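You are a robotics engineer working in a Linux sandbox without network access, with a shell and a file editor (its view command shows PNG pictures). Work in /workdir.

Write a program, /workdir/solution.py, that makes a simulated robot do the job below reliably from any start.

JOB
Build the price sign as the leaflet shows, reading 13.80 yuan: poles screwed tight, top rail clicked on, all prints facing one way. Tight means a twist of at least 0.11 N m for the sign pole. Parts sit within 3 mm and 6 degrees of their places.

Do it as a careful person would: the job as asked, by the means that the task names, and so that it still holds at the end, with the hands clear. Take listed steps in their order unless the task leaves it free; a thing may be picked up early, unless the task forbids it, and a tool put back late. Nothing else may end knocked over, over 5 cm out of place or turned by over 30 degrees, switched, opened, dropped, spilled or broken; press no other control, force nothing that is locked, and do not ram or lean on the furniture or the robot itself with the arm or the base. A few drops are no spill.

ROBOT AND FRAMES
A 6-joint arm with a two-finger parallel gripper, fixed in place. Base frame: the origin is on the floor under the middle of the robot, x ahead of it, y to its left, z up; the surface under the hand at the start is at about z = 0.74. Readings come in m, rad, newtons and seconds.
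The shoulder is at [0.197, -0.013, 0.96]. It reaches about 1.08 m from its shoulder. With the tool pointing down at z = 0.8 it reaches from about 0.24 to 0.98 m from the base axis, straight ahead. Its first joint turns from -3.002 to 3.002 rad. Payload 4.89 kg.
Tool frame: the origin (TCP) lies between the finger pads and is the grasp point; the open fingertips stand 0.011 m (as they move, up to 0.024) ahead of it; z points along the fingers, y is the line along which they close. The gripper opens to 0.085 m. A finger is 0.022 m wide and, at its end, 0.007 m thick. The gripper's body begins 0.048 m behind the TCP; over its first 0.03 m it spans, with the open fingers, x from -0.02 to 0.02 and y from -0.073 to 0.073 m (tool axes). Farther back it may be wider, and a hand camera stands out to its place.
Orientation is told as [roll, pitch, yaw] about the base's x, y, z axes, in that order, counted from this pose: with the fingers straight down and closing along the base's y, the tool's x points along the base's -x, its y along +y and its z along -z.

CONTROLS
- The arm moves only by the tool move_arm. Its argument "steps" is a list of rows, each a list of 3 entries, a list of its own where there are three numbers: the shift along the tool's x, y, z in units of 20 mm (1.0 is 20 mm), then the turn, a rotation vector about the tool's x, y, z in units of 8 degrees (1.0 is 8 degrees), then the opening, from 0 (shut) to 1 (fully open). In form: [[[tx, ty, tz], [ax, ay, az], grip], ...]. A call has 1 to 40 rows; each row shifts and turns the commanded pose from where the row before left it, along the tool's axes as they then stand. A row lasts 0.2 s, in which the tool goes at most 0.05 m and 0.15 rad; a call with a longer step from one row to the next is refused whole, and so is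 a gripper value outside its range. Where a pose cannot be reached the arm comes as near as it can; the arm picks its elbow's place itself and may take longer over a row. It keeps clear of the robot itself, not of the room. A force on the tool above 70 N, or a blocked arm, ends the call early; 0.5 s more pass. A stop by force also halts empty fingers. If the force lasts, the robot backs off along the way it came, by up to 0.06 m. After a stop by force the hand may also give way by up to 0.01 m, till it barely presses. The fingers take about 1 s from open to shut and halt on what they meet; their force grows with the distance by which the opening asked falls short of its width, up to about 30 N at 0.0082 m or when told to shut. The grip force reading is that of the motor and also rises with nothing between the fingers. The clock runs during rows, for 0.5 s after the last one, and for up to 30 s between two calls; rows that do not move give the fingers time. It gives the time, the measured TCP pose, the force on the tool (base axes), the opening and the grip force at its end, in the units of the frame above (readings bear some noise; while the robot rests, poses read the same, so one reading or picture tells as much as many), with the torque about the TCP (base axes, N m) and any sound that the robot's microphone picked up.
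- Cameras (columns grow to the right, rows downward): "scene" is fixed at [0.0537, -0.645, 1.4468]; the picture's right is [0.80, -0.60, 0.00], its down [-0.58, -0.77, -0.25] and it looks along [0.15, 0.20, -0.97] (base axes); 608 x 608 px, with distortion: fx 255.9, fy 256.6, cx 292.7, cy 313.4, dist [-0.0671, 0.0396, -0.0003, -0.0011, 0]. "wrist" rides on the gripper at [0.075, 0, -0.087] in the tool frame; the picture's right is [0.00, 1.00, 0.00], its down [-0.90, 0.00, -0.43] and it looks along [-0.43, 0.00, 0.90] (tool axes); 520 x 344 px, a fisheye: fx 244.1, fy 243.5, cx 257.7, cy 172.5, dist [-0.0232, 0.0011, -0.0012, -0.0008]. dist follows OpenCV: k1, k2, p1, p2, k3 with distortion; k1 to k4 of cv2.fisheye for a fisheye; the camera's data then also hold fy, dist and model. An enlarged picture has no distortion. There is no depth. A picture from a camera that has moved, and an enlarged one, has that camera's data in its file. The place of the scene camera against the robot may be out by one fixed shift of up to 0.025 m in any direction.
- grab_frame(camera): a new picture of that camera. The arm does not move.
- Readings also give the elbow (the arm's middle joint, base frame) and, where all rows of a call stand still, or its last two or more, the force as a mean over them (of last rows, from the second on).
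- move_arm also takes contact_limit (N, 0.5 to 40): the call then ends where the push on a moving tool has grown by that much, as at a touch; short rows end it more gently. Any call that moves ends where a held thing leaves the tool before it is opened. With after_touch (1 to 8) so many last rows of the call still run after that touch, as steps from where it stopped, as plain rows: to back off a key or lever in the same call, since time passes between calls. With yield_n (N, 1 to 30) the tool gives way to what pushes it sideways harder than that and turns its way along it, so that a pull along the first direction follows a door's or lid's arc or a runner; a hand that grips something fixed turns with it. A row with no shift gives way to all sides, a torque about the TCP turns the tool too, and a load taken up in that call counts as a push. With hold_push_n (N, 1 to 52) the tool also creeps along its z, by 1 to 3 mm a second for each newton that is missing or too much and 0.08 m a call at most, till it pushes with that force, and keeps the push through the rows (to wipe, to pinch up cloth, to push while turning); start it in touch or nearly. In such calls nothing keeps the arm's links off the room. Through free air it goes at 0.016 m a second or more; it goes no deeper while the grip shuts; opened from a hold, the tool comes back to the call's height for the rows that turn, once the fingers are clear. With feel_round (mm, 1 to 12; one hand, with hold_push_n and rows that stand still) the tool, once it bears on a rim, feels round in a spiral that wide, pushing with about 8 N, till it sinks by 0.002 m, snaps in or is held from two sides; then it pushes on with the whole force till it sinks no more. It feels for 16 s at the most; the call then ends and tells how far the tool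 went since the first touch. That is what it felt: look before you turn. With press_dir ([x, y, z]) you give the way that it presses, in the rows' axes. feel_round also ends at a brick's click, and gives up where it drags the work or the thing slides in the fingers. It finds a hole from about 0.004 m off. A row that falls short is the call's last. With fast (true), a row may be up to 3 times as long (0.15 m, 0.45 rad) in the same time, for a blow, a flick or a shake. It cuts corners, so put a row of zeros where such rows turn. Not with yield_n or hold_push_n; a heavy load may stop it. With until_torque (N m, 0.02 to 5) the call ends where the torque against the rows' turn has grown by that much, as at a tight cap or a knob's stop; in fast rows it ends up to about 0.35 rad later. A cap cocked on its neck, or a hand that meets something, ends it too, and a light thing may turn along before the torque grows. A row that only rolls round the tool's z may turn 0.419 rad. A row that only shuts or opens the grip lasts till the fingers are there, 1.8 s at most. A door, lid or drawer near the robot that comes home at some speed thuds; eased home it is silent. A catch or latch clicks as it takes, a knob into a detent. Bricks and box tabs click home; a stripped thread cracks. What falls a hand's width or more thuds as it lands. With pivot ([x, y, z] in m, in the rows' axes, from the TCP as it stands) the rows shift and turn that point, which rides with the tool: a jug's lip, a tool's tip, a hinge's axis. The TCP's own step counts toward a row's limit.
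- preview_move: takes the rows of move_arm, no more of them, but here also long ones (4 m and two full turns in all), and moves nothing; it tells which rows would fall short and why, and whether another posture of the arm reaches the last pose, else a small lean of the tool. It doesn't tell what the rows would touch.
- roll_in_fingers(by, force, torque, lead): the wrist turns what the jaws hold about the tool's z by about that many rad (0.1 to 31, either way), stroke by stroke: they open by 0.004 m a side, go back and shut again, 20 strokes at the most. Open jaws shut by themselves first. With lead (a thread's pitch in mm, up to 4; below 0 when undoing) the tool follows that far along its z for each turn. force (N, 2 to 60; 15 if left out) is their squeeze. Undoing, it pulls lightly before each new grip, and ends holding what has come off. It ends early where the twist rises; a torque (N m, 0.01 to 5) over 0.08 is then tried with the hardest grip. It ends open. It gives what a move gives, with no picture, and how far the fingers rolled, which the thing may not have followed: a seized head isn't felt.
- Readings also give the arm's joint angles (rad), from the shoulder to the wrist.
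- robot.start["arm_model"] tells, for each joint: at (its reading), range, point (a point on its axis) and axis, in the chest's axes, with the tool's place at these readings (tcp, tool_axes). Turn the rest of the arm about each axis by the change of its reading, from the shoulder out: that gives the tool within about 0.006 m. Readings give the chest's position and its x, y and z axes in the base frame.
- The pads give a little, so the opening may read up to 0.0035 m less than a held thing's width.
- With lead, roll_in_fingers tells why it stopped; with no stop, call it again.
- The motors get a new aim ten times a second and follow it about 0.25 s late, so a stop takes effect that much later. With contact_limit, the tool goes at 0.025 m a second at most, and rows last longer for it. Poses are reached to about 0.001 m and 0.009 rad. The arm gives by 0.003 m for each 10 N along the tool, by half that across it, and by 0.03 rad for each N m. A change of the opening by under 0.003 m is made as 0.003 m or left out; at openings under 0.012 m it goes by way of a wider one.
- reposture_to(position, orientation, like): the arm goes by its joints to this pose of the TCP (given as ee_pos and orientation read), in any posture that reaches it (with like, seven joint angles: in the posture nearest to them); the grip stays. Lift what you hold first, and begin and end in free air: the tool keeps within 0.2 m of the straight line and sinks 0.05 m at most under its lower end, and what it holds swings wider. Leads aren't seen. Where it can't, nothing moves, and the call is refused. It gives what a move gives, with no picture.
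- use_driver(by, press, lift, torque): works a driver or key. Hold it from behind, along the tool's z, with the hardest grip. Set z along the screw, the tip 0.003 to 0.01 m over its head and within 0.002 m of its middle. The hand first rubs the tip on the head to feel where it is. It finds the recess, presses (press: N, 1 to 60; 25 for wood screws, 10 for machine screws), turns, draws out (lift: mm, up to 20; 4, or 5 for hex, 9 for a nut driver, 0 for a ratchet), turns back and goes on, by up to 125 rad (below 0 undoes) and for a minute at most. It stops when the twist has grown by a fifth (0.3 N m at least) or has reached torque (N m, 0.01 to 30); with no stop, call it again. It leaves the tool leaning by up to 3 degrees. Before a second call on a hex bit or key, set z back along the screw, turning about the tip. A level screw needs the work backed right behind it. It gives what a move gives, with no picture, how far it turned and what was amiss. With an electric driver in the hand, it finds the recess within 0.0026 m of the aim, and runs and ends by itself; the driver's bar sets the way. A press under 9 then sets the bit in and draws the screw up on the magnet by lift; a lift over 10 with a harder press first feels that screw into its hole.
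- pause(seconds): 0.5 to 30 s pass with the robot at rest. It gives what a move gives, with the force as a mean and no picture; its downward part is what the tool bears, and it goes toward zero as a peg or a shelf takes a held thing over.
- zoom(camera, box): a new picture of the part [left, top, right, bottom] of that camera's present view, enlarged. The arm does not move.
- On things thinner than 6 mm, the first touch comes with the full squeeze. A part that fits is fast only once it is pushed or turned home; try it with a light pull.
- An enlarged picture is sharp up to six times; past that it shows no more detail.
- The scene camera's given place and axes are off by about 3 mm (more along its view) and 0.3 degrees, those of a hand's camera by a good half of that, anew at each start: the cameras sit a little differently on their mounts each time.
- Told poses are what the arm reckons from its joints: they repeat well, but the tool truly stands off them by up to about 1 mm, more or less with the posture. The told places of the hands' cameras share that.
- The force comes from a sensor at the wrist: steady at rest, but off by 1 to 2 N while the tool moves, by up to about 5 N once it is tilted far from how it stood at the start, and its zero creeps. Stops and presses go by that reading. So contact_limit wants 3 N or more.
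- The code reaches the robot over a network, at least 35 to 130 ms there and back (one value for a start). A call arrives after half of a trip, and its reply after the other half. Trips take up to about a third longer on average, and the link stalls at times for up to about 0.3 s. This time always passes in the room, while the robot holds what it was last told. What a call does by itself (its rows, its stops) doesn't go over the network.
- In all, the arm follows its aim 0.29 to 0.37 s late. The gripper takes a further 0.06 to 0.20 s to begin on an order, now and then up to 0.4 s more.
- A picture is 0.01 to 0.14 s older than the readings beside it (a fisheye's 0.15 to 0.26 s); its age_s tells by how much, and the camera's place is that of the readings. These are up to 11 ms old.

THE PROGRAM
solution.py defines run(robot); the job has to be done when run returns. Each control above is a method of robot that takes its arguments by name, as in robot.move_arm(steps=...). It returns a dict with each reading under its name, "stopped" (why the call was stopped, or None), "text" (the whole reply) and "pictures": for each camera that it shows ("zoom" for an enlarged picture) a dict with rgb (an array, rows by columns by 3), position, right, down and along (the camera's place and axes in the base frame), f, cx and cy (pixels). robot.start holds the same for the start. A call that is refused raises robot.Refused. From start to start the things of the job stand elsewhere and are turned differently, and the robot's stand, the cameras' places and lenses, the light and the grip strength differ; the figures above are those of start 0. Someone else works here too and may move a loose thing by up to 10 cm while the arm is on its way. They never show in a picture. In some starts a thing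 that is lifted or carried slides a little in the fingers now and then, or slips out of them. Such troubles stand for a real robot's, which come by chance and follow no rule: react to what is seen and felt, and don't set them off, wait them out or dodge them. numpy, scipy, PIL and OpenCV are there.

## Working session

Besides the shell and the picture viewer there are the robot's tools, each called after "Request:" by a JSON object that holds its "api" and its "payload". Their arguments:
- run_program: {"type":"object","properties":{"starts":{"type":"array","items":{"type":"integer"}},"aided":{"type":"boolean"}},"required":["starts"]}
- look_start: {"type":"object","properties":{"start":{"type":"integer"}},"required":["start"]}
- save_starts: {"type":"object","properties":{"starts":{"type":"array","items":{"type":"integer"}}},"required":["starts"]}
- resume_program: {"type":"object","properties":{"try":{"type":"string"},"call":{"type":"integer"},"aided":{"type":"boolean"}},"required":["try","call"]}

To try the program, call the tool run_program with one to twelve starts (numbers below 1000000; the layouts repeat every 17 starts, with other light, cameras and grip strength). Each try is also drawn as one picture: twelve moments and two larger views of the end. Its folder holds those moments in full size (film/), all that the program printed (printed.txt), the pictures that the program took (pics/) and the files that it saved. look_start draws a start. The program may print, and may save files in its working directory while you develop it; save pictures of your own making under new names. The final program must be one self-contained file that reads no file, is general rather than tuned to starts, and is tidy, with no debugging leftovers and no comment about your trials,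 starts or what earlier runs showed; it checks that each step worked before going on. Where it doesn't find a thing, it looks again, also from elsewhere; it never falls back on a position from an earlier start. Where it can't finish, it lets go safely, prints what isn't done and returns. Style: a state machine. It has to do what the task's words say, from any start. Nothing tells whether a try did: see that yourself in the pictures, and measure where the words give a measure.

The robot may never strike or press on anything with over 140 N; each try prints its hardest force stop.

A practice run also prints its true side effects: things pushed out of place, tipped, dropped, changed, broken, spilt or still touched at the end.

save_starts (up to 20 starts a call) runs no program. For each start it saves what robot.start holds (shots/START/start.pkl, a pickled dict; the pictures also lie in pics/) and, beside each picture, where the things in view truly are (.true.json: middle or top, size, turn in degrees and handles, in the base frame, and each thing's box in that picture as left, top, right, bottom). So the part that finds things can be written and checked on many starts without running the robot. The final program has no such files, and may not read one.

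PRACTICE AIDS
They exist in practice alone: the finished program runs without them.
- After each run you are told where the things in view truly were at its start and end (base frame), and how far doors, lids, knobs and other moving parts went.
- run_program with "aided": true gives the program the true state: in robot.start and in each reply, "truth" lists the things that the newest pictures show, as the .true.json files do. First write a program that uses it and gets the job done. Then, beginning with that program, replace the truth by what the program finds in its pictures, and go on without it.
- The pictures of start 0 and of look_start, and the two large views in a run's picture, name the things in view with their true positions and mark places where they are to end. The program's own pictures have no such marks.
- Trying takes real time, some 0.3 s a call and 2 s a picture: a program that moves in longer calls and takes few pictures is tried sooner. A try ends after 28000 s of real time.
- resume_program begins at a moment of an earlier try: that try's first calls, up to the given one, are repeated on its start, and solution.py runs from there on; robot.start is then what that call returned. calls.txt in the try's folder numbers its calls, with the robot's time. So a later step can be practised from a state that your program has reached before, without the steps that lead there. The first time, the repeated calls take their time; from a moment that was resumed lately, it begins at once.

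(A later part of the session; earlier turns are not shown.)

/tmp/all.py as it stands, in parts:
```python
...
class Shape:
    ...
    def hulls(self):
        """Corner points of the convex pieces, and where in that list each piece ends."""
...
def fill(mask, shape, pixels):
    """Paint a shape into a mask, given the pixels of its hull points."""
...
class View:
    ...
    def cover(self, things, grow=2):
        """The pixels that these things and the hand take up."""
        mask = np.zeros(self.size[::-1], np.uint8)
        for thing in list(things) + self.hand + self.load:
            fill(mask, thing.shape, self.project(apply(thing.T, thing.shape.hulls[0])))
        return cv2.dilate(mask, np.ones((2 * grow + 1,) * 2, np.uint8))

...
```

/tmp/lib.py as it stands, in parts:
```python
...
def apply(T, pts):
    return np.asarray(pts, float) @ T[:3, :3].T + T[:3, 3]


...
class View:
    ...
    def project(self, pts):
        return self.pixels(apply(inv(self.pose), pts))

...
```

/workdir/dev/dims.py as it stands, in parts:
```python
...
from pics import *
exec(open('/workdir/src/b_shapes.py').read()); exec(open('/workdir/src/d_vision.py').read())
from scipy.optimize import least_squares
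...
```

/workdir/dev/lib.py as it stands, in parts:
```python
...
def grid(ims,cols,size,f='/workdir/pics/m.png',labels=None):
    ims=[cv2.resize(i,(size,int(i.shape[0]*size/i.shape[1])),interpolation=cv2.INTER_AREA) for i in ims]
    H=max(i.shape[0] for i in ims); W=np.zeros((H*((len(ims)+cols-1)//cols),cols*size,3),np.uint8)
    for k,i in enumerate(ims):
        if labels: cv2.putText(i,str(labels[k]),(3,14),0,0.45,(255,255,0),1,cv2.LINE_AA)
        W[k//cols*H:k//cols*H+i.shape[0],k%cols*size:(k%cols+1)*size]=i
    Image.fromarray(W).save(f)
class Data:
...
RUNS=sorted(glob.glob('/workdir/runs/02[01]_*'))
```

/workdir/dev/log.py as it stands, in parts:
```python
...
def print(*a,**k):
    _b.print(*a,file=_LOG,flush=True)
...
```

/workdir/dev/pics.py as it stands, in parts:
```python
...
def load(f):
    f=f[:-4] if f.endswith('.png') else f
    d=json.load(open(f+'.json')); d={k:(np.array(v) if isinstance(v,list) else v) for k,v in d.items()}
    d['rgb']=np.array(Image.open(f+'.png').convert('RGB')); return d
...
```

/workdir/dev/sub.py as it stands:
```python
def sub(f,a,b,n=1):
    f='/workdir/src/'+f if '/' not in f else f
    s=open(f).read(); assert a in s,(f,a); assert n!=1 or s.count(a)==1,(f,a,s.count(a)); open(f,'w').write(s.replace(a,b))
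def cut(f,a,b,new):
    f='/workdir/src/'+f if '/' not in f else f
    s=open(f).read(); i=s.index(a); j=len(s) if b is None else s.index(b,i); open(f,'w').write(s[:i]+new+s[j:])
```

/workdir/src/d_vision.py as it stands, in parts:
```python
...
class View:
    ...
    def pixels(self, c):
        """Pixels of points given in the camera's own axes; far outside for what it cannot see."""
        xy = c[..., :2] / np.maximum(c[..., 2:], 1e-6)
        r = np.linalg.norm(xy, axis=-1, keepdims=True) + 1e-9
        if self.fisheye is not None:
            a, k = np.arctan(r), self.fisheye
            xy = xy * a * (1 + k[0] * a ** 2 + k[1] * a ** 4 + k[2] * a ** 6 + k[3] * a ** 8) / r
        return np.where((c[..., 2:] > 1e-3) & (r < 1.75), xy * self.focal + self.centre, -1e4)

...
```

```bash
cd /workdir; cat dev/e6.py dev/truth.py dev/log.py dev/lib.py dev/t_find.py; cat dev/mk.sh dev/lg2; ls runs shots
```

```text
def boot(robot):
    arm=Arm(robot); sc=Scene(arm); eyes=sc.eyes
    truth=list(robot.start['truth'])
    inside=np.array([arm.kin.origin,arm.pose[:3,3]])
    T=arm.aim.copy(); T[2,3]=1.2; arm.line(T,0.04)
    views=[]; q=arm.joints.copy()
    for a in (0,60,-60):
        q[5]=a*DEG; arm.travel([q]); views.append(eyes.wide()); truth+=robot.last['truth']
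    sc.table=Table(views,inside); sc.table.walls=[]
    tr={}
    for t in truth: tr[t['name']+(str(round(t['centre'][0],2)) if 'pole' in t['name'] else '')]=t
    for n,t in tr.items():
        th=truth_thing(t); sc.parts.append(Part(n,th.shape,th.T))
    for n,sh,c,off in (('tile holder',TILE_HOLDER,'yuan tile',(-81,40,-12)),('card holder',CARD_HOLDER,'name card',(40,-25,-12))):
        if n not in tr: sc.parts.append(Part(n,sh,sc.named(c).T@pose(p=np.multiply(off,MM))))
    print(list(tr))
    ob=sc.obstacles()
    spots=[c for c in sc.table.lattice(0.05) if 0.45<np.linalg.norm(c[:2]-arm.kin.origin[:2])<0.8]
    c=max(spots,key=lambda c:min(ob.tree.query(c)[0],sc.table.depth(c)))
    sc.go(eyes.stances(ob,c[None],0.2,25*DEG)); fv=[]
    for g in (0.085,0.045,0.012):
        arm.grip(g); arm.settle(); t=finger_tip(g)
        fv.append(eyes.close(apply(arm.pose,box_corners([-0.011,-g/2-0.007,t-0.038],[0.011,g/2+0.007,t])),0.005))
    print('cal',calibrate(fv),untwist(eyes.camera.fix)*1000)
    for p in sc.parts:
        if p.shape is POLE:
            vs=[sc.look(p,10)]; c=p.middle
            fs=[sc.fit(p,vs,spread(2,3,10),guess=pose(None,c)@flat(0,0,0,a*DEG)@pose(None,-c)@p.T) for a in range(0,360,15)]
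            p.T=max(fs,key=lambda f:f.share).T
    return sc
def put(sc,hand,part,receiver,off,entry,rest,aside=0,lift=0.04):
    sc.locate(part)
    gs=[g for g in grasps_of(part.shape) if not g.rough]; ob=sc.obstacles(part)
    goal=receiver.T@pose(p=np.multiply(off,MM))
    cost,here,there=best_pair(holds(ob,gs,twins(part.shape,part.T),lift),holds(ob,gs,twins(part.shape,goal),entry*MM+0.025))
    print('PLAN',part.name,cost,here.opening,there.opening,here.grasp.G[:3,2:].T)
    place=inv(receiver.T)@there.T
    hand.take(part,here,lift); hand.inspect()
    hand.seat(receiver,place,entry*MM,rest*MM)
    if part.shape is RAIL:
        for f in (15,30,50):
            sc.arm.press(f); print('pressed',hand.height(receiver.T@place)*1000)
        sc.arm.move(shifted(sc.arm.aim,0.008*EZ))
    hand.let_go(there.opening); part.on=receiver
    show_truth(sc.arm.robot,part.name[:9])
def steps(sc,hand):
    arm=sc.arm; by=lambda s:next(p for p in sc.parts if s in p.name)
    def pole(k):
        base=by('sign base'); p=[p for p in sc.parts if p.shape is POLE and p.on is None][0]
        sc.locate(base)
        put(sc,hand,p,base,(STUDS[k],0,12),12,8,25)
        h=min(holds(sc.obstacles(p),grasps_of(POLE)[:2],twins(POLE,base.T@pose(p=(STUDS[k]*MM,0,0.017))),0.05).values(),key=lambda h:h.cost)
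        tool=h.T@h.grasp.G; arm.grip(h.opening); hand.come_to(shifted(tool,0.06*EZ),sc.obstacles())
        arm.line(tool,0.005,contact_limit=7)
        for i in range(3):
            if arm.screw(0.2): break
        arm.move(shifted(arm.aim,0.07*EZ)); p.T=base.T@pose(p=(STUDS[k]*MM,0,0.012))
        show_truth(arm.robot,'sign ')
    def frame():
        base=by('sign base'); sc.parts=[p for p in sc.parts if p.shape is not POLE]; base.shape=STAND
        sc.locate(base); put(sc,hand,by('price frame'),base,(0,0,82),14,5,35)
    def tile(i,n):
        sc.locate(by('price frame')); put(sc,hand,by(n),by('price frame'),(SLOTS[i],0,15.6),40,8,0,0.035)
    def rail():
        sc.locate(by('price frame')); put(sc,hand,by('top rail'),by('price frame'),(0,0,75.6),8.4,6,35)
    def card():
        sc.locate(by('top rail')); put(sc,hand,by('name card'),by('top rail'),(-21.7,0,10.8),13,5)
    def star():
        sc.locate(by('top rail')); put(sc,hand,by('starb'),by('top rail'),(92,0,10.8),20,6)
    return [lambda:pole(0),lambda:pole(1),frame]+[lambda i=i,n=n:tile(i,n) for i,n in enumerate(('yuan','one','three','eight','zero'))]+[rail,card,star]
def run(robot):
    robot=Logged(robot)
    if 'CK' in globals():
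        k0,robot.n,sc,hand=ck_load(base64.b64decode(CK),robot)
    else:
        sc=boot(robot); hand=Hand(sc); k0=0
    for n,sh,c,off in (('tile holder',TILE_HOLDER,'number zero tile',(-27,40,-12)),('card holder',CARD_HOLDER,'name card',(40,-25,-12))):
        if not sc.named(n): sc.parts.append(Part(n,sh,sc.named(c).T@pose(p=np.multiply(off,MM))))
    for k,f in list(enumerate(steps(sc,hand)))[k0:]:
        sc.arm.reading={a:b for a,b in sc.arm.reading.items() if a!='pictures'}
        print('=== STEP',k,'call',robot.n); open(f'ck_{robot.n}.pkl','wb').write(ck_dump((k,robot.n,sc,hand),robot))
        try: f()
        except Trouble as e:
            print('TROUBLE',e); return

SHAPES={'sign base':BASE,'price frame':FRAME,'name card':CARD,'orange starburst':STAR,'sign pole':POLE,'top rail':RAIL,'tile holder':TILE_HOLDER,'card holder':CARD_HOLDER,'leaflet':LEAFLET}
def truth_thing(t):
    sh=SHAPES.get(t['name'],TILE); y=t['yaw']*DEG
    if sh is POLE and t['tilt']>45:
        z=level(y)*math.sin(t['tilt']*DEG)+EZ*math.cos(t['tilt']*DEG)
        return Thing(sh,pose(axes(z,level(y+math.pi/2)),np.array(t['centre'])-z*0.042))
    return Thing(sh,flat(t['centre'][0],t['centre'][1],t['foot_top_z'][0],y))
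def show_truth(robot,*names):
    r=robot.grab_frame(camera='scene')
    for t in r['truth']:
        if any(n in t['name'] for n in names): print('   TRUE',{k:v for k,v in t.items() if k!='box'})
    return r['truth']
def pack(v):
    return dict(rgb=v.rgb,right=v.told[:3,0],down=v.told[:3,1],along=v.told[:3,2],position=v.told[:3,3],f=v.focal[0],fy=v.focal[1],cx=v.centre[0],cy=v.centre[1],model="fisheye" if v.fisheye is not None else None,dist=v.fisheye,tool=v.tool,gap=v.gap)
def unpack(d,cam):
    v=View(d,cam); v.tool,v.gap=d['tool'],d['gap']; v.hand=[Thing(hand_shape(round(v.gap/MM)),v.tool)]; return v

import re as _re, builtins as _b
_LOG=open('log.txt','w')
def print(*a,**k):
    _b.print(*a,file=_LOG,flush=True)
np.set_printoptions(precision=4,suppress=True,linewidth=200)
class Logged:
    def __init__(self,robot):
        self._r=robot; self.start=robot.start; self.Refused=robot.Refused; self.n=0; self.last=robot.start
    def __getattr__(self,name):
        f=getattr(self._r,name)
        def call(**k):
            r=f(**k); self.n+=1; self.last=r
            if name in('zoom','grab_frame'): print(f'  [{self.n}]',name,k)
            elif name!='preview_move':
                keep=[l for l in r['text'].split('\n') if not _re.match('joint|elbow|chest|orient|mean force|ft_torque',l)]
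                print(f'  [{self.n}]',name,{a:(len(b) if a=='steps' else b) for a,b in k.items()},'; '.join(keep).replace('; the commanded pose',';cp')[:330])
            return r
        return call
_NF=[0]
def save_fit(fit,tag=''):
    ims=[]
    for v,m in zip(fit.views,fit.matches):
        im=np.ascontiguousarray(v.rgb).copy()
        if len(m[0]):
            r,_,_,sc=residuals(v,fit.T,m); uv=v.project(apply(fit.T,m[0]))
            for p,w,e,s,kd in zip(uv,m[3],r,sc,m[4]):
                c=((0,255,0) if kd==0 else (0,255,255)) if (w>0 and abs(e)<0.45*MM+0.8/s) else (255,0,255)
                cv2.circle(im,tuple(int(a) for a in np.round(np.clip(p,-1e3,1e3)*16)),18,c,-1,cv2.LINE_AA,4)
        ims.append(cv2.resize(im,(520,520)))
    _NF[0]+=1; cv2.imwrite(f'f{_NF[0]:03d}.jpg',np.hstack(ims)[...,::-1]); return _NF[0]
_trusted=trusted
def trusted(fit):
    ok=_trusted(fit); print('      fit',save_fit(fit),ok); return ok
import pickle,glob,time,sys,json
from PIL import Image
exec(compile(''.join(open(f).read() for f in sorted(glob.glob('/workdir/src/[a-z]_*.py')))+open('/workdir/dev/truth.py').read(),'/tmp/all.py','exec'))
open('/tmp/all.py','w').write(''.join(open(f).read() for f in sorted(glob.glob('/workdir/src/[a-z]_*.py'))))
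np.set_printoptions(precision=2,suppress=True,linewidth=200)
def mkview(rgb,told,focal,centre,cam):
    return View(dict(rgb=rgb,right=told[:3,0],down=told[:3,1],along=told[:3,2],position=told[:3,3],f=focal[0],fy=focal[1],cx=centre[0],cy=centre[1]),cam)
def loadpic(f):
    f=f[:-4] if f.endswith('.png') else f
    d=json.load(open(f+'.json')); d={k:(np.array(v) if isinstance(v,list) else v) for k,v in d.items()}
    d['rgb']=np.array(Image.open(f+'.png').convert('RGB')); return d
def draw_fit(fit,k,gain=1.0,up=1):
    v=fit.views[k]; m=fit.matches[k]
    im=cv2.resize(np.clip(v.rgb*float(gain),0,255).astype(np.uint8),None,fx=up,fy=up,interpolation=cv2.INTER_CUBIC)
    if len(m[0]):
        r,_,_,sc=residuals(v,fit.T,m); uv=v.project(apply(fit.T,m[0]))
        for p,w,e,s,kd in zip(uv,m[3],r,sc,m[4]):
            c=((0,255,0) if kd==0 else (0,255,255)) if (w>0 and abs(e)<0.45*MM+0.8/s) else (255,0,255)
            cv2.circle(im,tuple(np.round(((p+0.5)*up-0.5)*16).astype(int)),16,c,-1,cv2.LINE_AA,4)
    return im
def draw_thing(im,v,th,c=(0,255,0)):
    e=Edges(th,v)
    for p in v.project(apply(th.T,e.local)): cv2.circle(im,tuple(np.round(p*16).astype(int)),14,c,-1,cv2.LINE_AA,4)
    return im
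def grid(ims,cols,size,f='/workdir/pics/m.png',labels=None):
    ims=[cv2.resize(i,(size,int(i.shape[0]*size/i.shape[1])),interpolation=cv2.INTER_AREA) for i in ims]
    H=max(i.shape[0] for i in ims); W=np.zeros((H*((len(ims)+cols-1)//cols),cols*size,3),np.uint8)
    for k,i in enumerate(ims):
        if labels: cv2.putText(i,str(labels[k]),(3,14),0,0.45,(255,255,0),1,cv2.LINE_AA)
        W[k//cols*H:k//cols*H+i.shape[0],k%cols*size:(k%cols+1)*size]=i
    Image.fromarray(W).save(f)
class Data:
    def __init__(s,run):
        s.run=run; s.tr,vs,s.inside,fv,close=pickle.load(open(run+'/log.pkl','rb')); s.cam=Camera()
        s.views=[unpack(d,s.cam) for d in vs]; s.table=Table(s.views,s.inside)
        s.fv=[unpack(d,s.cam) for d in fv]; s.close={k:[unpack(d,s.cam) for d in v] for k,v in close.items()}
        s.things={k:truth_thing(t) for k,t in s.tr.items()}
RUNS=sorted(glob.glob('/workdir/runs/02[01]_*'))
exec(open('/workdir/dev/lib.py').read())
ims=[]
for r in RUNS:
    d=Data(r); vs=d.views[3:]; tb=d.table; c=apply(tb.T,box_corners([*-tb.half,0],[*tb.half,0])); lo,hi=c.min(0),c.max(0)
    found=[]; t0=time.time(); out=[]
    for name,sh in (('leaflet',LEAFLET),('tile holder',TILE_HOLDER),('card holder',CARD_HOLDER),('price frame',FRAME),('top rail',RAIL),('sign base',BASE),('pole',POLE),('pole',POLE)):
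        t1=time.time(); ev=Evidence(vs,sh.colour,found,tb); res=ev.search(sh,lo,hi)
        if not res: out.append(name+' NONE'); continue
        T=res[0][0]; th=Thing(sh,T); found.append(th)
        if sh is CARD_HOLDER:
            found+=[d.things['name card']]
        trs=[t for n,t in d.tr.items() if name in n]
        if trs:
            t=min(trs,key=lambda t:np.linalg.norm(th.middle-t['centre']))
            out.append('%s %.0fmm %.0fdeg tilt%.0f/%d f%.2f/%.2f %.1fs'%(name[-6:],np.linalg.norm((th.middle-t['centre'])[:2])*1000,wrap(heading(T[:3,0])-t['yaw']*DEG)/DEG,math.acos(T[2,2])/DEG,t['tilt'],res[0][1],res[1][1] if len(res)>1 else 0,time.time()-t1))
    print(r[-7:],' | '.join(out))
    v=max(vs,key=lambda v:sum(v.within(v.project(t.middle),30) for t in found)); v2=max(vs,key=lambda v:v.cover(found[:1]).sum())
    for v in (v,v2):
        im=v.rgb.copy()
        for t in found:
            m=fill(np.zeros((520,520),np.uint8),t.shape,v.project(apply(t.T,t.shape.hulls[0]))); im[cv2.morphologyEx(m,cv2.MORPH_GRADIENT,np.ones((3,3)))>0]=(0,255,0)
        ims.append(im)
grid(ims,6,330)
#!/bin/bash
cd /workdir; cat "$@" > solution.py; python3 -m py_compile solution.py
#!/bin/bash
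/workdir/dev/lg $1 ${2:-200} | grep -v "fit [0-9]* True" | grep -v "contact_limit': [47]" | grep -v -E "^ \[|PLAN|roll_in"
runs:
002_start1
003_start0
004_start0
005_start9
006_start9
007_start16
008_start11
009_start11
010_start11
011_start9
012_start16
013_start16
014_start16
015_start16
015_start33
016_start33
017_start33
017_start8
017_start9
019_start18
019_start28
019_start34
019_start36
019_start5
019_start6
020_start18
021_start17
021_start20
021_start22
021_start24
021_start26
021_start27
021_start30
021_start32
022_start0
023_start0
024_start0
025_start0
025_start17
025_start2
025_start6
026_start0
027_start0
027_start16
028_start0

shots:
0
1
10
11
12
13
14
15
16
17
18
19
2
20
21
22
23
24
25
26
27
28
29
3
30
31
32
33
34
35
36
4
5
6
7
8
9
```

```bash
cd /workdir; ls shots/0 shots/0/pics; python3 -c "
import json
d=json.load(open('shots/0/pics/000_scene.true.json'))
print(type(d))
for t in (d if isinstance(d,list) else d.get('things',d)): print(t)
"; cat dev/e5.py | head -60; cat dev/e4.py | head -60
```

```text
shots/0:
pics
start.pkl

shots/0/pics:
000_scene.json
000_scene.png
000_scene.true.json
000_wrist.json
000_wrist.png
000_wrist.true.json
<class 'dict'>
{'name': 'sign base', 'centre': [0.225, -0.522, 0.752], 'size': [0.21, 0.09, 0.024], 'yaw': -162.0, 'tilt': 0, 'foot_top_z': [0.74, 0.764], 'box': [274, 268, 340, 344]}
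{'name': 'price frame', 'centre': [-0.05, -0.689, 0.782], 'size': [0.244, 0.028, 0.084], 'yaw': 57.0, 'tilt': 0, 'foot_top_z': [0.74, 0.824], 'box': [255, 366, 271, 477]}
{'name': 'yuan tile', 'centre': [0.485, -0.478, 0.781], 'size': [0.036, 0.009, 0.058], 'yaw': -135.0, 'tilt': 0, 'foot_top_z': [0.752, 0.81], 'box': [365, 227, 373, 247]}
{'name': 'number one tile', 'centre': [0.599, -0.477, 0.781], 'size': [0.036, 0.009, 0.058], 'yaw': -135.0, 'tilt': 0, 'foot_top_z': [0.752, 0.81], 'box': [392, 207, 401, 227]}
{'name': 'number three tile', 'centre': [0.598, -0.363, 0.781], 'size': [0.036, 0.009, 0.058], 'yaw': -135.0, 'tilt': 0, 'foot_top_z': [0.752, 0.81], 'box': [367, 181, 375, 201]}
{'name': 'number eight tile', 'centre': [0.637, -0.438, 0.781], 'size': [0.036, 0.009, 0.058], 'yaw': -135.0, 'tilt': 0, 'foot_top_z': [0.752, 0.81], 'box': [392, 192, 402, 212]}
{'name': 'number zero tile', 'centre': [0.523, -0.44, 0.781], 'size': [0.036, 0.009, 0.058], 'yaw': -135.0, 'tilt': 0, 'foot_top_z': [0.752, 0.81], 'box': [366, 212, 374, 231]}
{'name': 'name card', 'centre': [0.108, -0.737, 0.782], 'size': [0.16, 0.004, 0.06], 'yaw': -140.0, 'tilt': 0, 'foot_top_z': [0.752, 0.812], 'box': [315, 361, 332, 428]}
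{'name': 'orange starburst', 'centre': [-0.015, -0.792, 0.795], 'size': [0.056, 0.008, 0.086], 'yaw': -140.0, 'tilt': 0, 'foot_top_z': [0.752, 0.838], 'box': [294, 433, 302, 461]}
{'name': 'sign pole', 'centre': [0.116, -0.877, 0.751], 'size': [0.022, 0.022, 0.084], 'yaw': 57.0, 'tilt': 90, 'foot_top_z': [0.74, 0.762], 'box': [353, 418, 366, 455]}
{'name': 'sign pole', 'centre': [0.294, -0.703, 0.751], 'size': [0.022, 0.022, 0.084], 'yaw': 79.0, 'tilt': 90, 'foot_top_z': [0.74, 0.762], 'box': [359, 326, 379, 355]}
{'name': 'top rail', 'centre': [0.124, -0.803, 0.755], 'size': [0.244, 0.022, 0.031], 'yaw': -135.0, 'tilt': 0, 'foot_top_z': [0.74, 0.771], 'box': [333, 362, 352, 460]}

import pickle
def run(robot):
    robot=Logged(robot); arm=Arm(robot); eyes=Eyes(arm)
    truth=list(robot.start['truth'])
    inside=np.array([arm.kin.origin,arm.pose[:3,3]])
    T=arm.aim.copy(); T[2,3]=1.2; arm.line(T,0.04)
    views=[]
    q=arm.joints.copy()
    for a in sorted((-60,0,60),key=lambda a:abs(a*DEG-q[5])):
        q[5]=a*DEG; arm.travel([q]); views.append(eyes.wide()); truth+=robot.last['truth']
    table=Table(views,inside); print(table.T,table.half,table.walls,eyes.camera.tint)
    ob=Obstacles(arm.kin,[],table.walls+[(-EZ,-TABLE-0.28)])
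    sq=np.array([[x,y,0] for x in(-1,1) for y in (-1,1)])
    def visit(ob,qs):
        for q in qs:
            way=ob.route(arm.joints,q,arm.opening)
            if way and arm.travel(way): return True
        return False
    for c in table.lattice(0.37):
        if np.linalg.norm(c[:2]-arm.kin.origin[:2])>1.35: continue
        if visit(ob,eyes.stances(ob,c+sq*0.1,0.52,0)):
            views.append(eyes.close(c,0.29)); truth+=robot.last['truth']
        else: print('no stance',c)
    table=Table(views,inside); print(table.T,table.half,table.walls,eyes.camera.tint)
    tr={}
    for t in truth: tr[t['name']+(str(round(t['centre'][0],2)) if 'pole' in t['name'] else '')]=t
    things=[truth_thing(t) for t in tr.values()]
    ob=Obstacles(arm.kin,things,table.walls)
    spots=[c for c in table.lattice(0.05) if 0.45<np.linalg.norm(c[:2]-arm.kin.origin[:2])<0.8]
    c=max(spots,key=lambda c:min(ob.tree.query(c)[0],table.depth(c)))
    print('spot',c,ob.tree.query(c)[0],table.depth(c))
    fv=[]
    if visit(ob,eyes.stances(ob,c[None],0.2,25*DEG)):
        for g in (0.085,0.045,0.012):
            arm.grip(g); arm.settle(); t=finger_tip(g)
            fv.append(eyes.close(apply(arm.pose,box_corners([-0.011,-g/2-0.007,t-0.038],[0.011,g/2+0.007,t])),0.005))
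    arm.grip(0.085)
    close={}
    for th,name in zip(things,tr):
        if th.shape in (FRAME,RAIL,POLE,STAR) or 'eight' in name:
            vs=[]; pts=apply(th.T,th.shape.corners)
            for lean in (15,40):
                if visit(ob,eyes.stances(ob,pts,0.17+0.9*th.shape.radius,lean*DEG,vs,th)): vs.append(eyes.close(pts,0.02))
                else: print('no stance',name)
            close[name]=[pack(v) for v in vs]
    pickle.dump((tr,[pack(v) for v in views],inside,[pack(v) for v in fv],close),open('log.pkl','wb'))

import pickle
def run(robot):
    robot=Logged(robot); arm=Arm(robot); eyes=Eyes(arm)
    truth=list(robot.start['truth'])
    T=arm.aim.copy(); T[2,3]=1.2; arm.line(T,0.04)
    views=[]
    q=arm.joints; s=-1 if q[5]>0 else 1
    for k in range(3):
        if k: arm.travel([q+np.array([0,0,0,0,0,s*k*60*DEG])])
        views.append(eyes.wide()); truth+=robot.last['truth']
    for m in eyes.mounts: print(m[:3,3]*1000,turn_vector(eyes.mount[:3,:3].T@m[:3,:3])*1000)
    pickle.dump((truth,[pack(v) for v in views],arm.kin.origin),open('log.pkl','wb'))
```

View /workdir/pics/m.png

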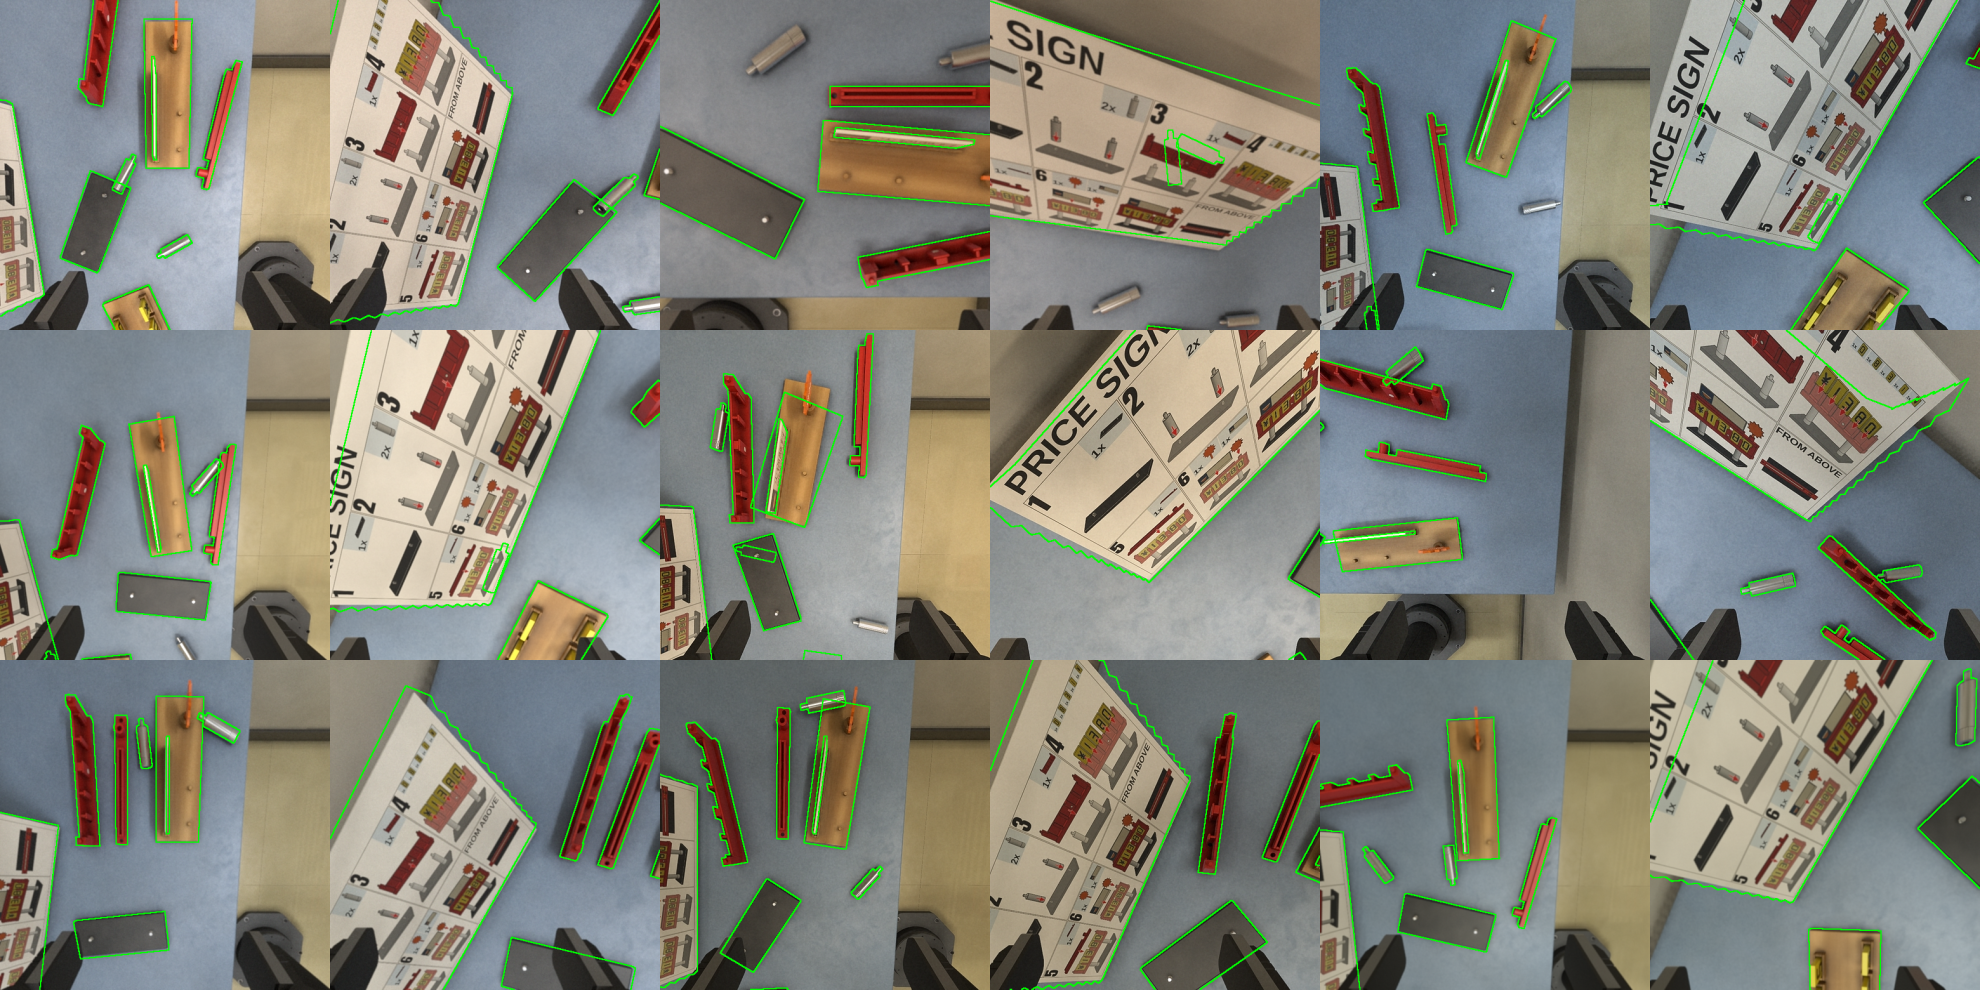

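```bash
cd /workdir; cat > dev/t_x.py <<'E'
exec(open('/workdir/dev/lib.py').read())
ims=[]
for r in RUNS:
    d=Data(r); vs=d.views
    print(r[-7:],len(vs),[ (n,t['centre'],t['size'],t['yaw'],t['tilt']) for n,t in d.tr.items() if 'leaf' in n or 'holder' in n], d.table.T[:2,3], d.table.half)
    if 'leaflet' not in d.things: continue
    t=d.things['leaflet']
    for v in sorted(vs,key=lambda v:-v.cover([t]).sum()+v.cover([]).sum())[:2]:
        im=v.rgb.copy()
        m=fill(np.zeros(im.shape[:2],np.uint8),t.shape,v.project(apply(t.T,t.shape.hulls[0]))); im[cv2.morphologyEx(m,cv2.MORPH_GRADIENT,np.ones((3,3)))>0]=(0,255,0)
        ims.append(cv2.resize(im,(520,520)))
grid(ims,6,330)
E
python3 dev/t_x.py
```

```text
start18 11 [('tile holder', [0.142, 0.656, 0.754], [0.23, 0.12, 0.028], 23.0, 0), ('card holder', [0.68, 0.6, 0.756], [0.27, 0.09, 0.032], 0.0, 0), ('leaflet', [0.453, 1.007, 0.873], [0.42, 0.193, 0.265], 3.0, 0)] [0.39 0.78] [0.64 0.34]
start17 11 [('tile holder', [0.57, -0.449, 0.754], [0.23, 0.12, 0.028], -135.0, 0), ('leaflet', [0.475, -0.818, 0.873], [0.42, 0.193, 0.265], -131.0, 0), ('card holder', [0.061, -0.743, 0.756], [0.27, 0.09, 0.032], -140.0, 0)] [ 0.37 -0.65] [0.65 0.35]
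start20 10 [('tile holder', [0.146, 0.771, 0.754], [0.23, 0.12, 0.028], -1.0, 0), ('card holder', [0.778, 0.556, 0.756], [0.27, 0.09, 0.032], -19.0, 0), ('leaflet', [0.443, 0.973, 0.873], [0.42, 0.193, 0.265], 1.0, 0)] [0.45 0.78] [0.35 0.65]
start22 10 [('card holder', [0.672, 0.6, 0.756], [0.27, 0.09, 0.032], 9.0, 0), ('leaflet', [0.381, 0.978, 0.873], [0.42, 0.193, 0.265], 9.0, 0), ('tile holder', [0.162, 0.729, 0.754], [0.23, 0.12, 0.028], 6.0, 0)] [0.45 0.77] [0.64 0.35]
start24 10 [('tile holder', [0.181, 0.489, 0.754], [0.23, 0.12, 0.028], -7.0, 0), ('card holder', [0.782, 0.513, 0.756], [0.27, 0.09, 0.032], -11.0, 0), ('leaflet', [0.464, 0.834, 0.873], [0.42, 0.193, 0.265], 1.0, 0)] [0.5  0.62] [0.35 0.65]
start26 11 [('card holder', [0.547, -0.142, 0.756], [0.27, 0.09, 0.032], -84.0, 0), ('tile holder', [0.716, 0.455, 0.754], [0.23, 0.12, 0.028], -84.0, 0), ('leaflet', [0.997, 0.233, 0.873], [0.42, 0.193, 0.265], -93.0, 0)] [0.78 0.15] [0.34 0.64]
start27 10 [('tile holder', [0.075, 0.601, 0.754], [0.23, 0.12, 0.028], -5.0, 0), ('card holder', [0.712, 0.523, 0.756], [0.27, 0.09, 0.032], 0.0, 0), ('leaflet', [0.422, 0.918, 0.873], [0.42, 0.193, 0.265], -13.0, 0)] [0.4  0.73] [0.64 0.35]
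start30 11 [('tile holder', [0.097, 0.652, 0.754], [0.23, 0.12, 0.028], 3.0, 0), ('card holder', [0.702, 0.481, 0.756], [0.27, 0.09, 0.032], -8.0, 0), ('leaflet', [0.485, 0.889, 0.873], [0.42, 0.193, 0.265], -6.0, 0)] [0.39 0.67] [0.35 0.65]
start32 10 [('tile holder', [0.182, 0.646, 0.754], [0.23, 0.12, 0.028], 32.0, 0), ('card holder', [0.774, 0.518, 0.756], [0.27, 0.09, 0.032], 3.0, 0), ('leaflet', [0.485, 0.902, 0.873], [0.42, 0.193, 0.265], 0.0, 0)] [0.5  0.68] [0.35 0.65]/workdir/dev/t_x.py:8: RuntimeWarning: overflow encountered in scalar negative
  for v in sorted(vs,key=lambda v:-v.cover([t]).sum()+v.cover([]).sum())[:2]:
/workdir/dev/t_x.py:8: RuntimeWarning: overflow encountered in scalar add
  for v in sorted(vs,key=lambda v:-v.cover([t]).sum()+v.cover([]).sum())[:2]:
```

View /workdir/pics/m.png

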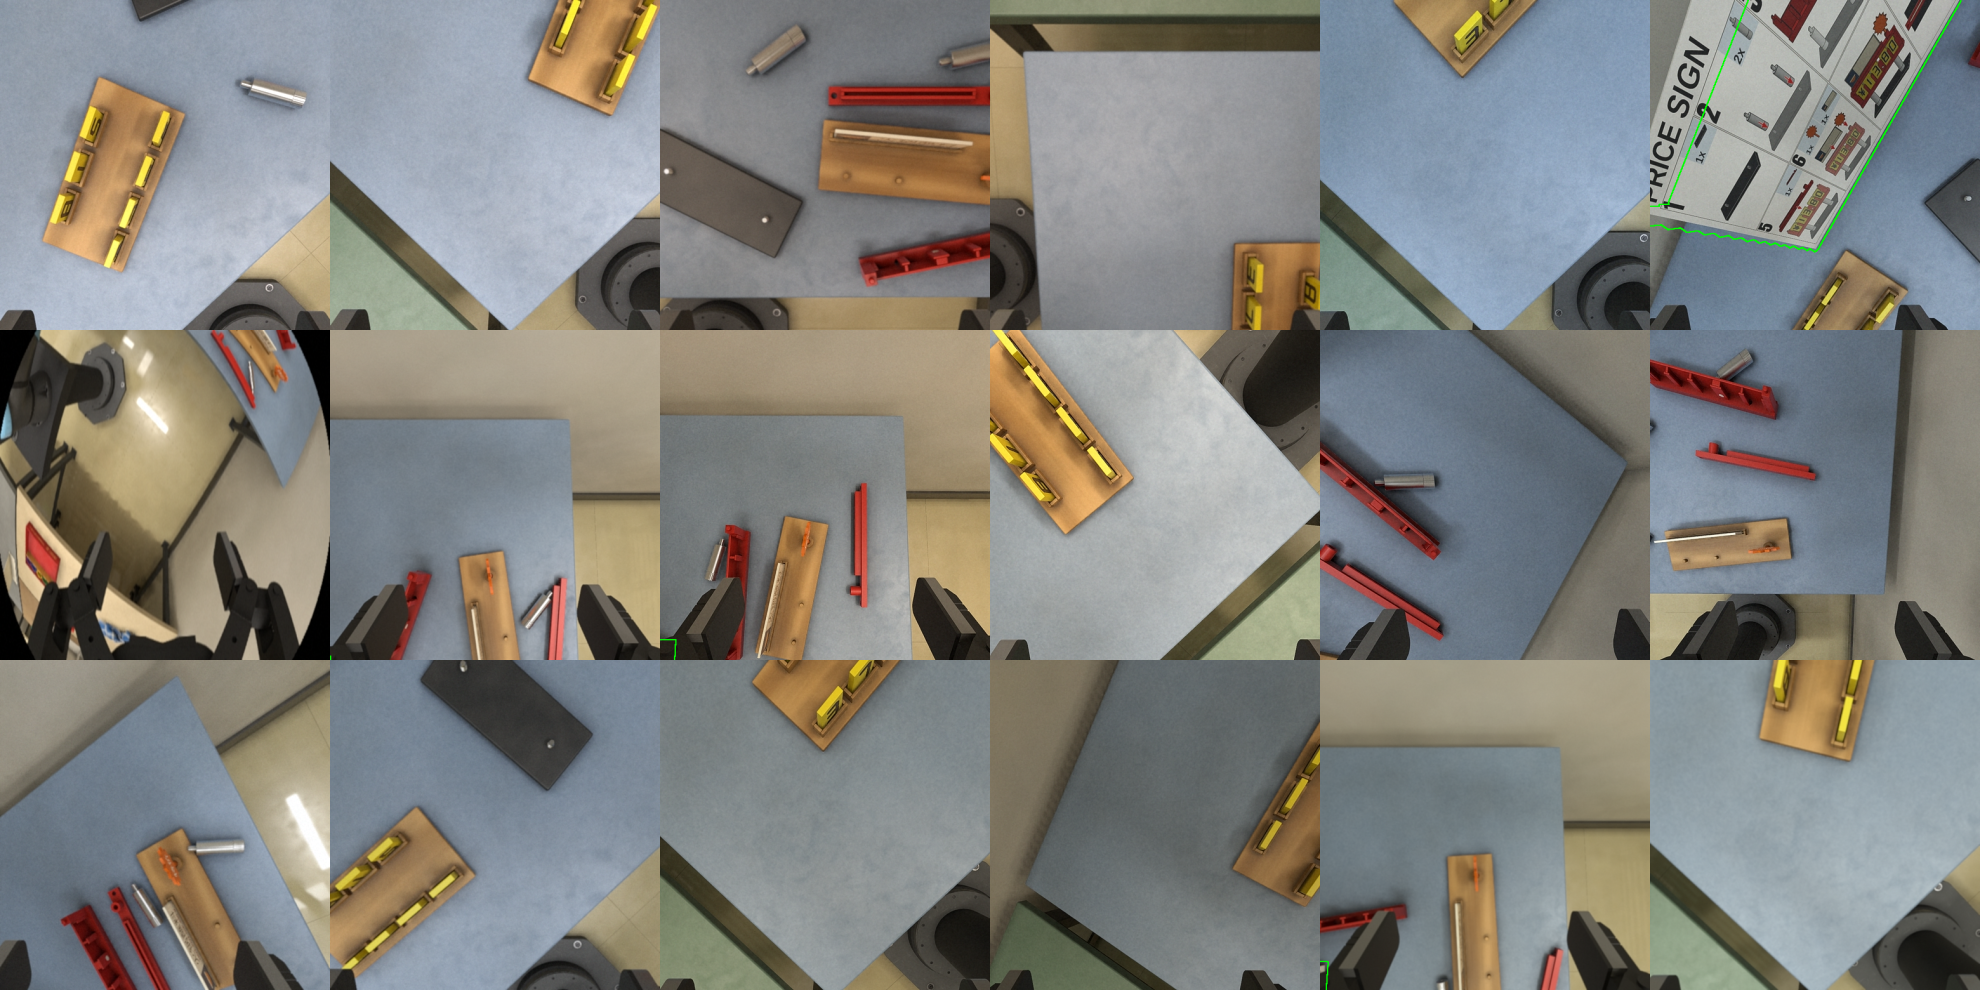

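```bash
cd /workdir; python3 - <<'E'
import sys; sys.path.insert(0,'/workdir/dev')
from sub import *
sub('src/d_vision.py','''        return np.where((c[..., 2:] > 1e-3) & (r < 1.75), xy * self.focal + self.centre, -1e4)''','''        limit = 8000 / self.focal[0] if self.fisheye is None else 1.75
        return np.where((c[..., 2:] > 1e-3) & (r < limit), xy * self.focal + self.centre, -1e4)''')
sub('dev/t_x.py','-v.cover([t]).sum()+v.cover([]).sum()','-int(v.cover([t]).sum())+int(v.cover([]).sum())')
sub('dev/t_x.py',"print(r[-7:]","0 and print(r[-7:]")
E
python3 dev/t_x.py
```

```text
(no output)
```

View /workdir/pics/m.png

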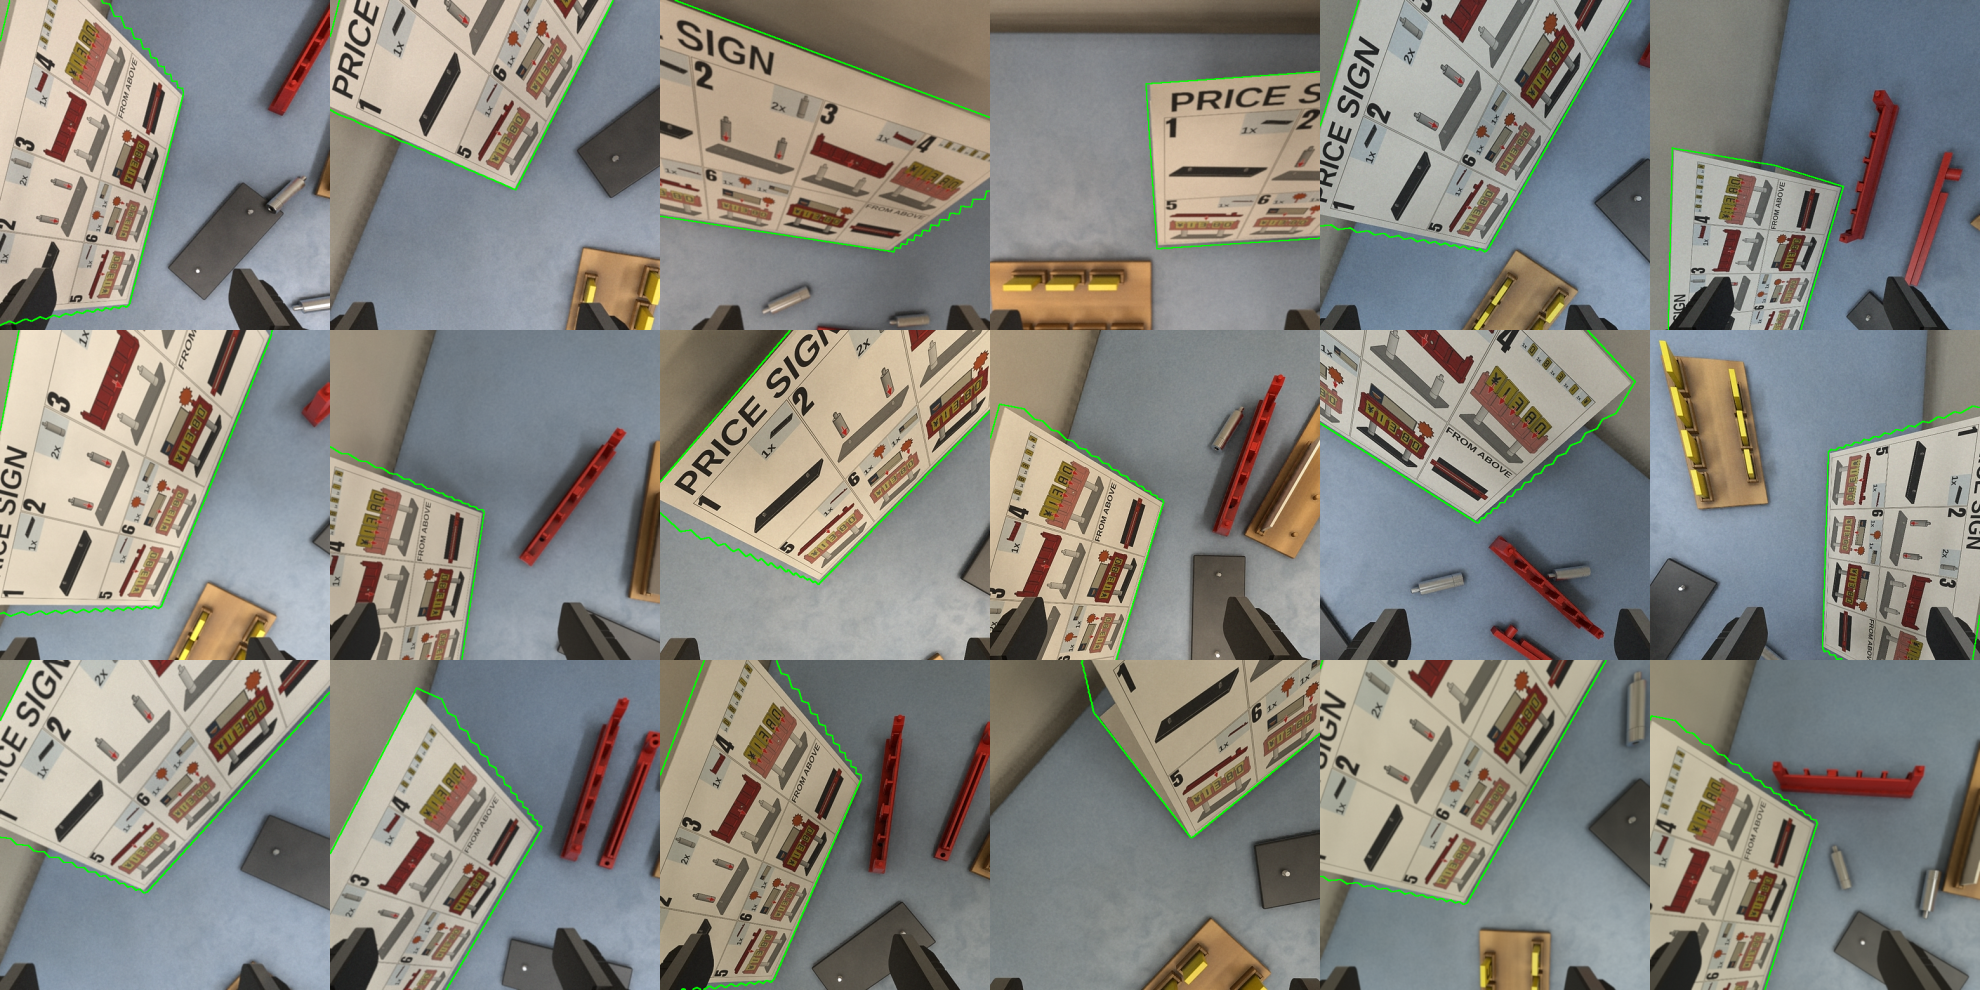

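```bash
cd /workdir; cat dev/mover.py; cat dev/e7.py | head -40; ls runs/028_start0 | head -30; ls runs/028_start0/pics | wc -l; cat runs/028_start0/printed.txt | tail -20; ls runs/006_start9/pics | head -60
```

```text
def reading_pose(r):
    return pose(Rotation.from_euler('xyz', r['orientation']).as_matrix() @ DOWN, r['ee_pos'])

class M:
    def __init__(s, robot):
        s.robot=robot; s.r=robot.start; s.K=Kinematics(robot.start) if 'arm_model' in robot.start else None
        s.cmd=reading_pose(s.r); s.g=min(1,s.r['finger_gap']/0.085)
    @property
    def T(s): return reading_pose(s.r)
    def rows(s, path, g):
        out=[]; A=s.cmd
        for B in path:
            D=inv(A)@B
            out.append([(D[:3,3]/0.02).tolist(),(turn_vector(D[:3,:3])/(8*DEG)).tolist(),float(g)]); A=B
        return out
    def run(s,path,g=None,**k):
        if g is not None: s.g=g
        for i in range(0,len(path),40):
            s.r=s.robot.move_arm(steps=s.rows(path[i:i+40],s.g),**k)
            s.cmd=path[i:i+40][-1]
            if apart(s.cmd,s.T)[0]>0.004 and not s.r['stopped']: print('SHORT',s.r['text']); s.cmd=s.T
            if s.r['stopped']:
                print('STOP',s.r['stopped']); s.cmd=s.T; break
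        return s.r
    def line(s,T,g=None,step=0.04,**k):
        d,a=apart(s.cmd,T); n=max(1,int(math.ceil(max(d/step,a/0.13))))
        return s.run([between(s.cmd,T,(i+1)/n) for i in range(n)],g,**k)
    def joint(s,T,g=None):
        qa=s.K.joints(s.cmd); qb=s.K.joints(T)
        n=1
        while True:
            path=[s.K.tool(qa+(qb-qa)*(i+1)/n) for i in range(n)]
            ds=[apart(a,b) for a,b in zip([s.cmd]+path,path)]
            if max(d for d,a in ds)<0.045 and max(a for d,a in ds)<0.14: break
            n+=1
        return s.run(path,g)
    def grip(s,g): return s.run([s.cmd],g)
    def err(s):
        D=inv(s.cmd)@s.T
        return np.round(D[:3,3]*1000,2), np.round(turn_vector(D[:3,:3])*1000,1)

CAM=pose(np.column_stack([[0,1,0],unit([-0.9,0,-0.43]),unit([-0.43,0,0.9])]),[0.075,0,-0.087])
def view_pose(target,az,el,dist):
    """camera looks at target from azimuth az, angle el from vertical"""
    d=-(level(az)*math.sin(el)+EZ*math.cos(el))
    right=level(az-math.pi/2)
    C=pose(np.column_stack([right,np.cross(d,right),d]),np.array(target)-d*dist)
    return C@inv(CAM)

import pickle
def run(robot):
    arm=Arm(robot); rng=np.random.default_rng(1); ob=Obstacles(arm.kin,[],[]); out=[]
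    T=arm.aim.copy(); T[2,3]=1.2; arm.line(T,0.04); q0=arm.joints
    while len(out)<700:
        a=rng.uniform(-2.4,2.4); r=rng.uniform(0.2,0.8); tilt=rng.uniform(0,70)*DEG; az=rng.uniform(0,6.28)
        z=level(az)*math.sin(tilt)-EZ*math.cos(tilt)
        T=pose(axes(z,level(rng.uniform(0,6.28))),(*(arm.kin.origin+r*level(a))[:2],rng.uniform(0.77,1.25)))
        q=ob.posture(T)
        if q is None: continue
        n=30; A=arm.aim; rows=[]; qs=[q0+(q-q0)*(i+1)/n for i in range(n)]
        for x in qs:
            B=arm.kin.tool(x); s=inv(A)@B; A=B
            rows.append([(s[:3,3]/0.02).tolist(),(turn_vector(s[:3,:3])/(8*DEG)).tolist(),1.0])
        try: t=robot.preview_move(steps=rows)['text']
        except robot.Refused as e: t='REF '+str(e)
        out.append((qs,t))
    pickle.dump((out,dict(robot.start,pictures={k:{a:b for a,b in v.items() if a!="rgb"} for k,v in robot.start["pictures"].items()})),open('log.pkl','wb'))
calls.txt
ck_119.pkl
ck_156.pkl
ck_194.pkl
ck_231.pkl
ck_29.pkl
ck_74.pkl
f001.jpg
f002.jpg
f003.jpg
f004.jpg
f005.jpg
f006.jpg
f007.jpg
f008.jpg
f009.jpg
f010.jpg
f011.jpg
f012.jpg
f013.jpg
f014.jpg
f015.jpg
f016.jpg
f017.jpg
f018.jpg
f019.jpg
f020.jpg
f021.jpg
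f022.jpg
f023.jpg
114
000_scene.json
000_scene.png
000_wrist.json
000_wrist.png
005_zoom.json
005_zoom.png
009_zoom.json
009_zoom.png
014_zoom.json
014_zoom.png
018_zoom.json
018_zoom.png
023_zoom.json
023_zoom.png
028_zoom.json
028_zoom.png
033_zoom.json
033_zoom.png
038_zoom.json
038_zoom.png
043_zoom.json
043_zoom.png
048_zoom.json
048_zoom.png
053_zoom.json
053_zoom.png
058_zoom.json
058_zoom.png
063_zoom.json
063_zoom.png
```

```bash
cd /workdir; dev/lg runs/028_start0 170 | head -150
```

```text
ls: cannot access '/workdir/runs/runs/028_start0*': No such file or directory
grep: /log.txt: No such file or directory
```

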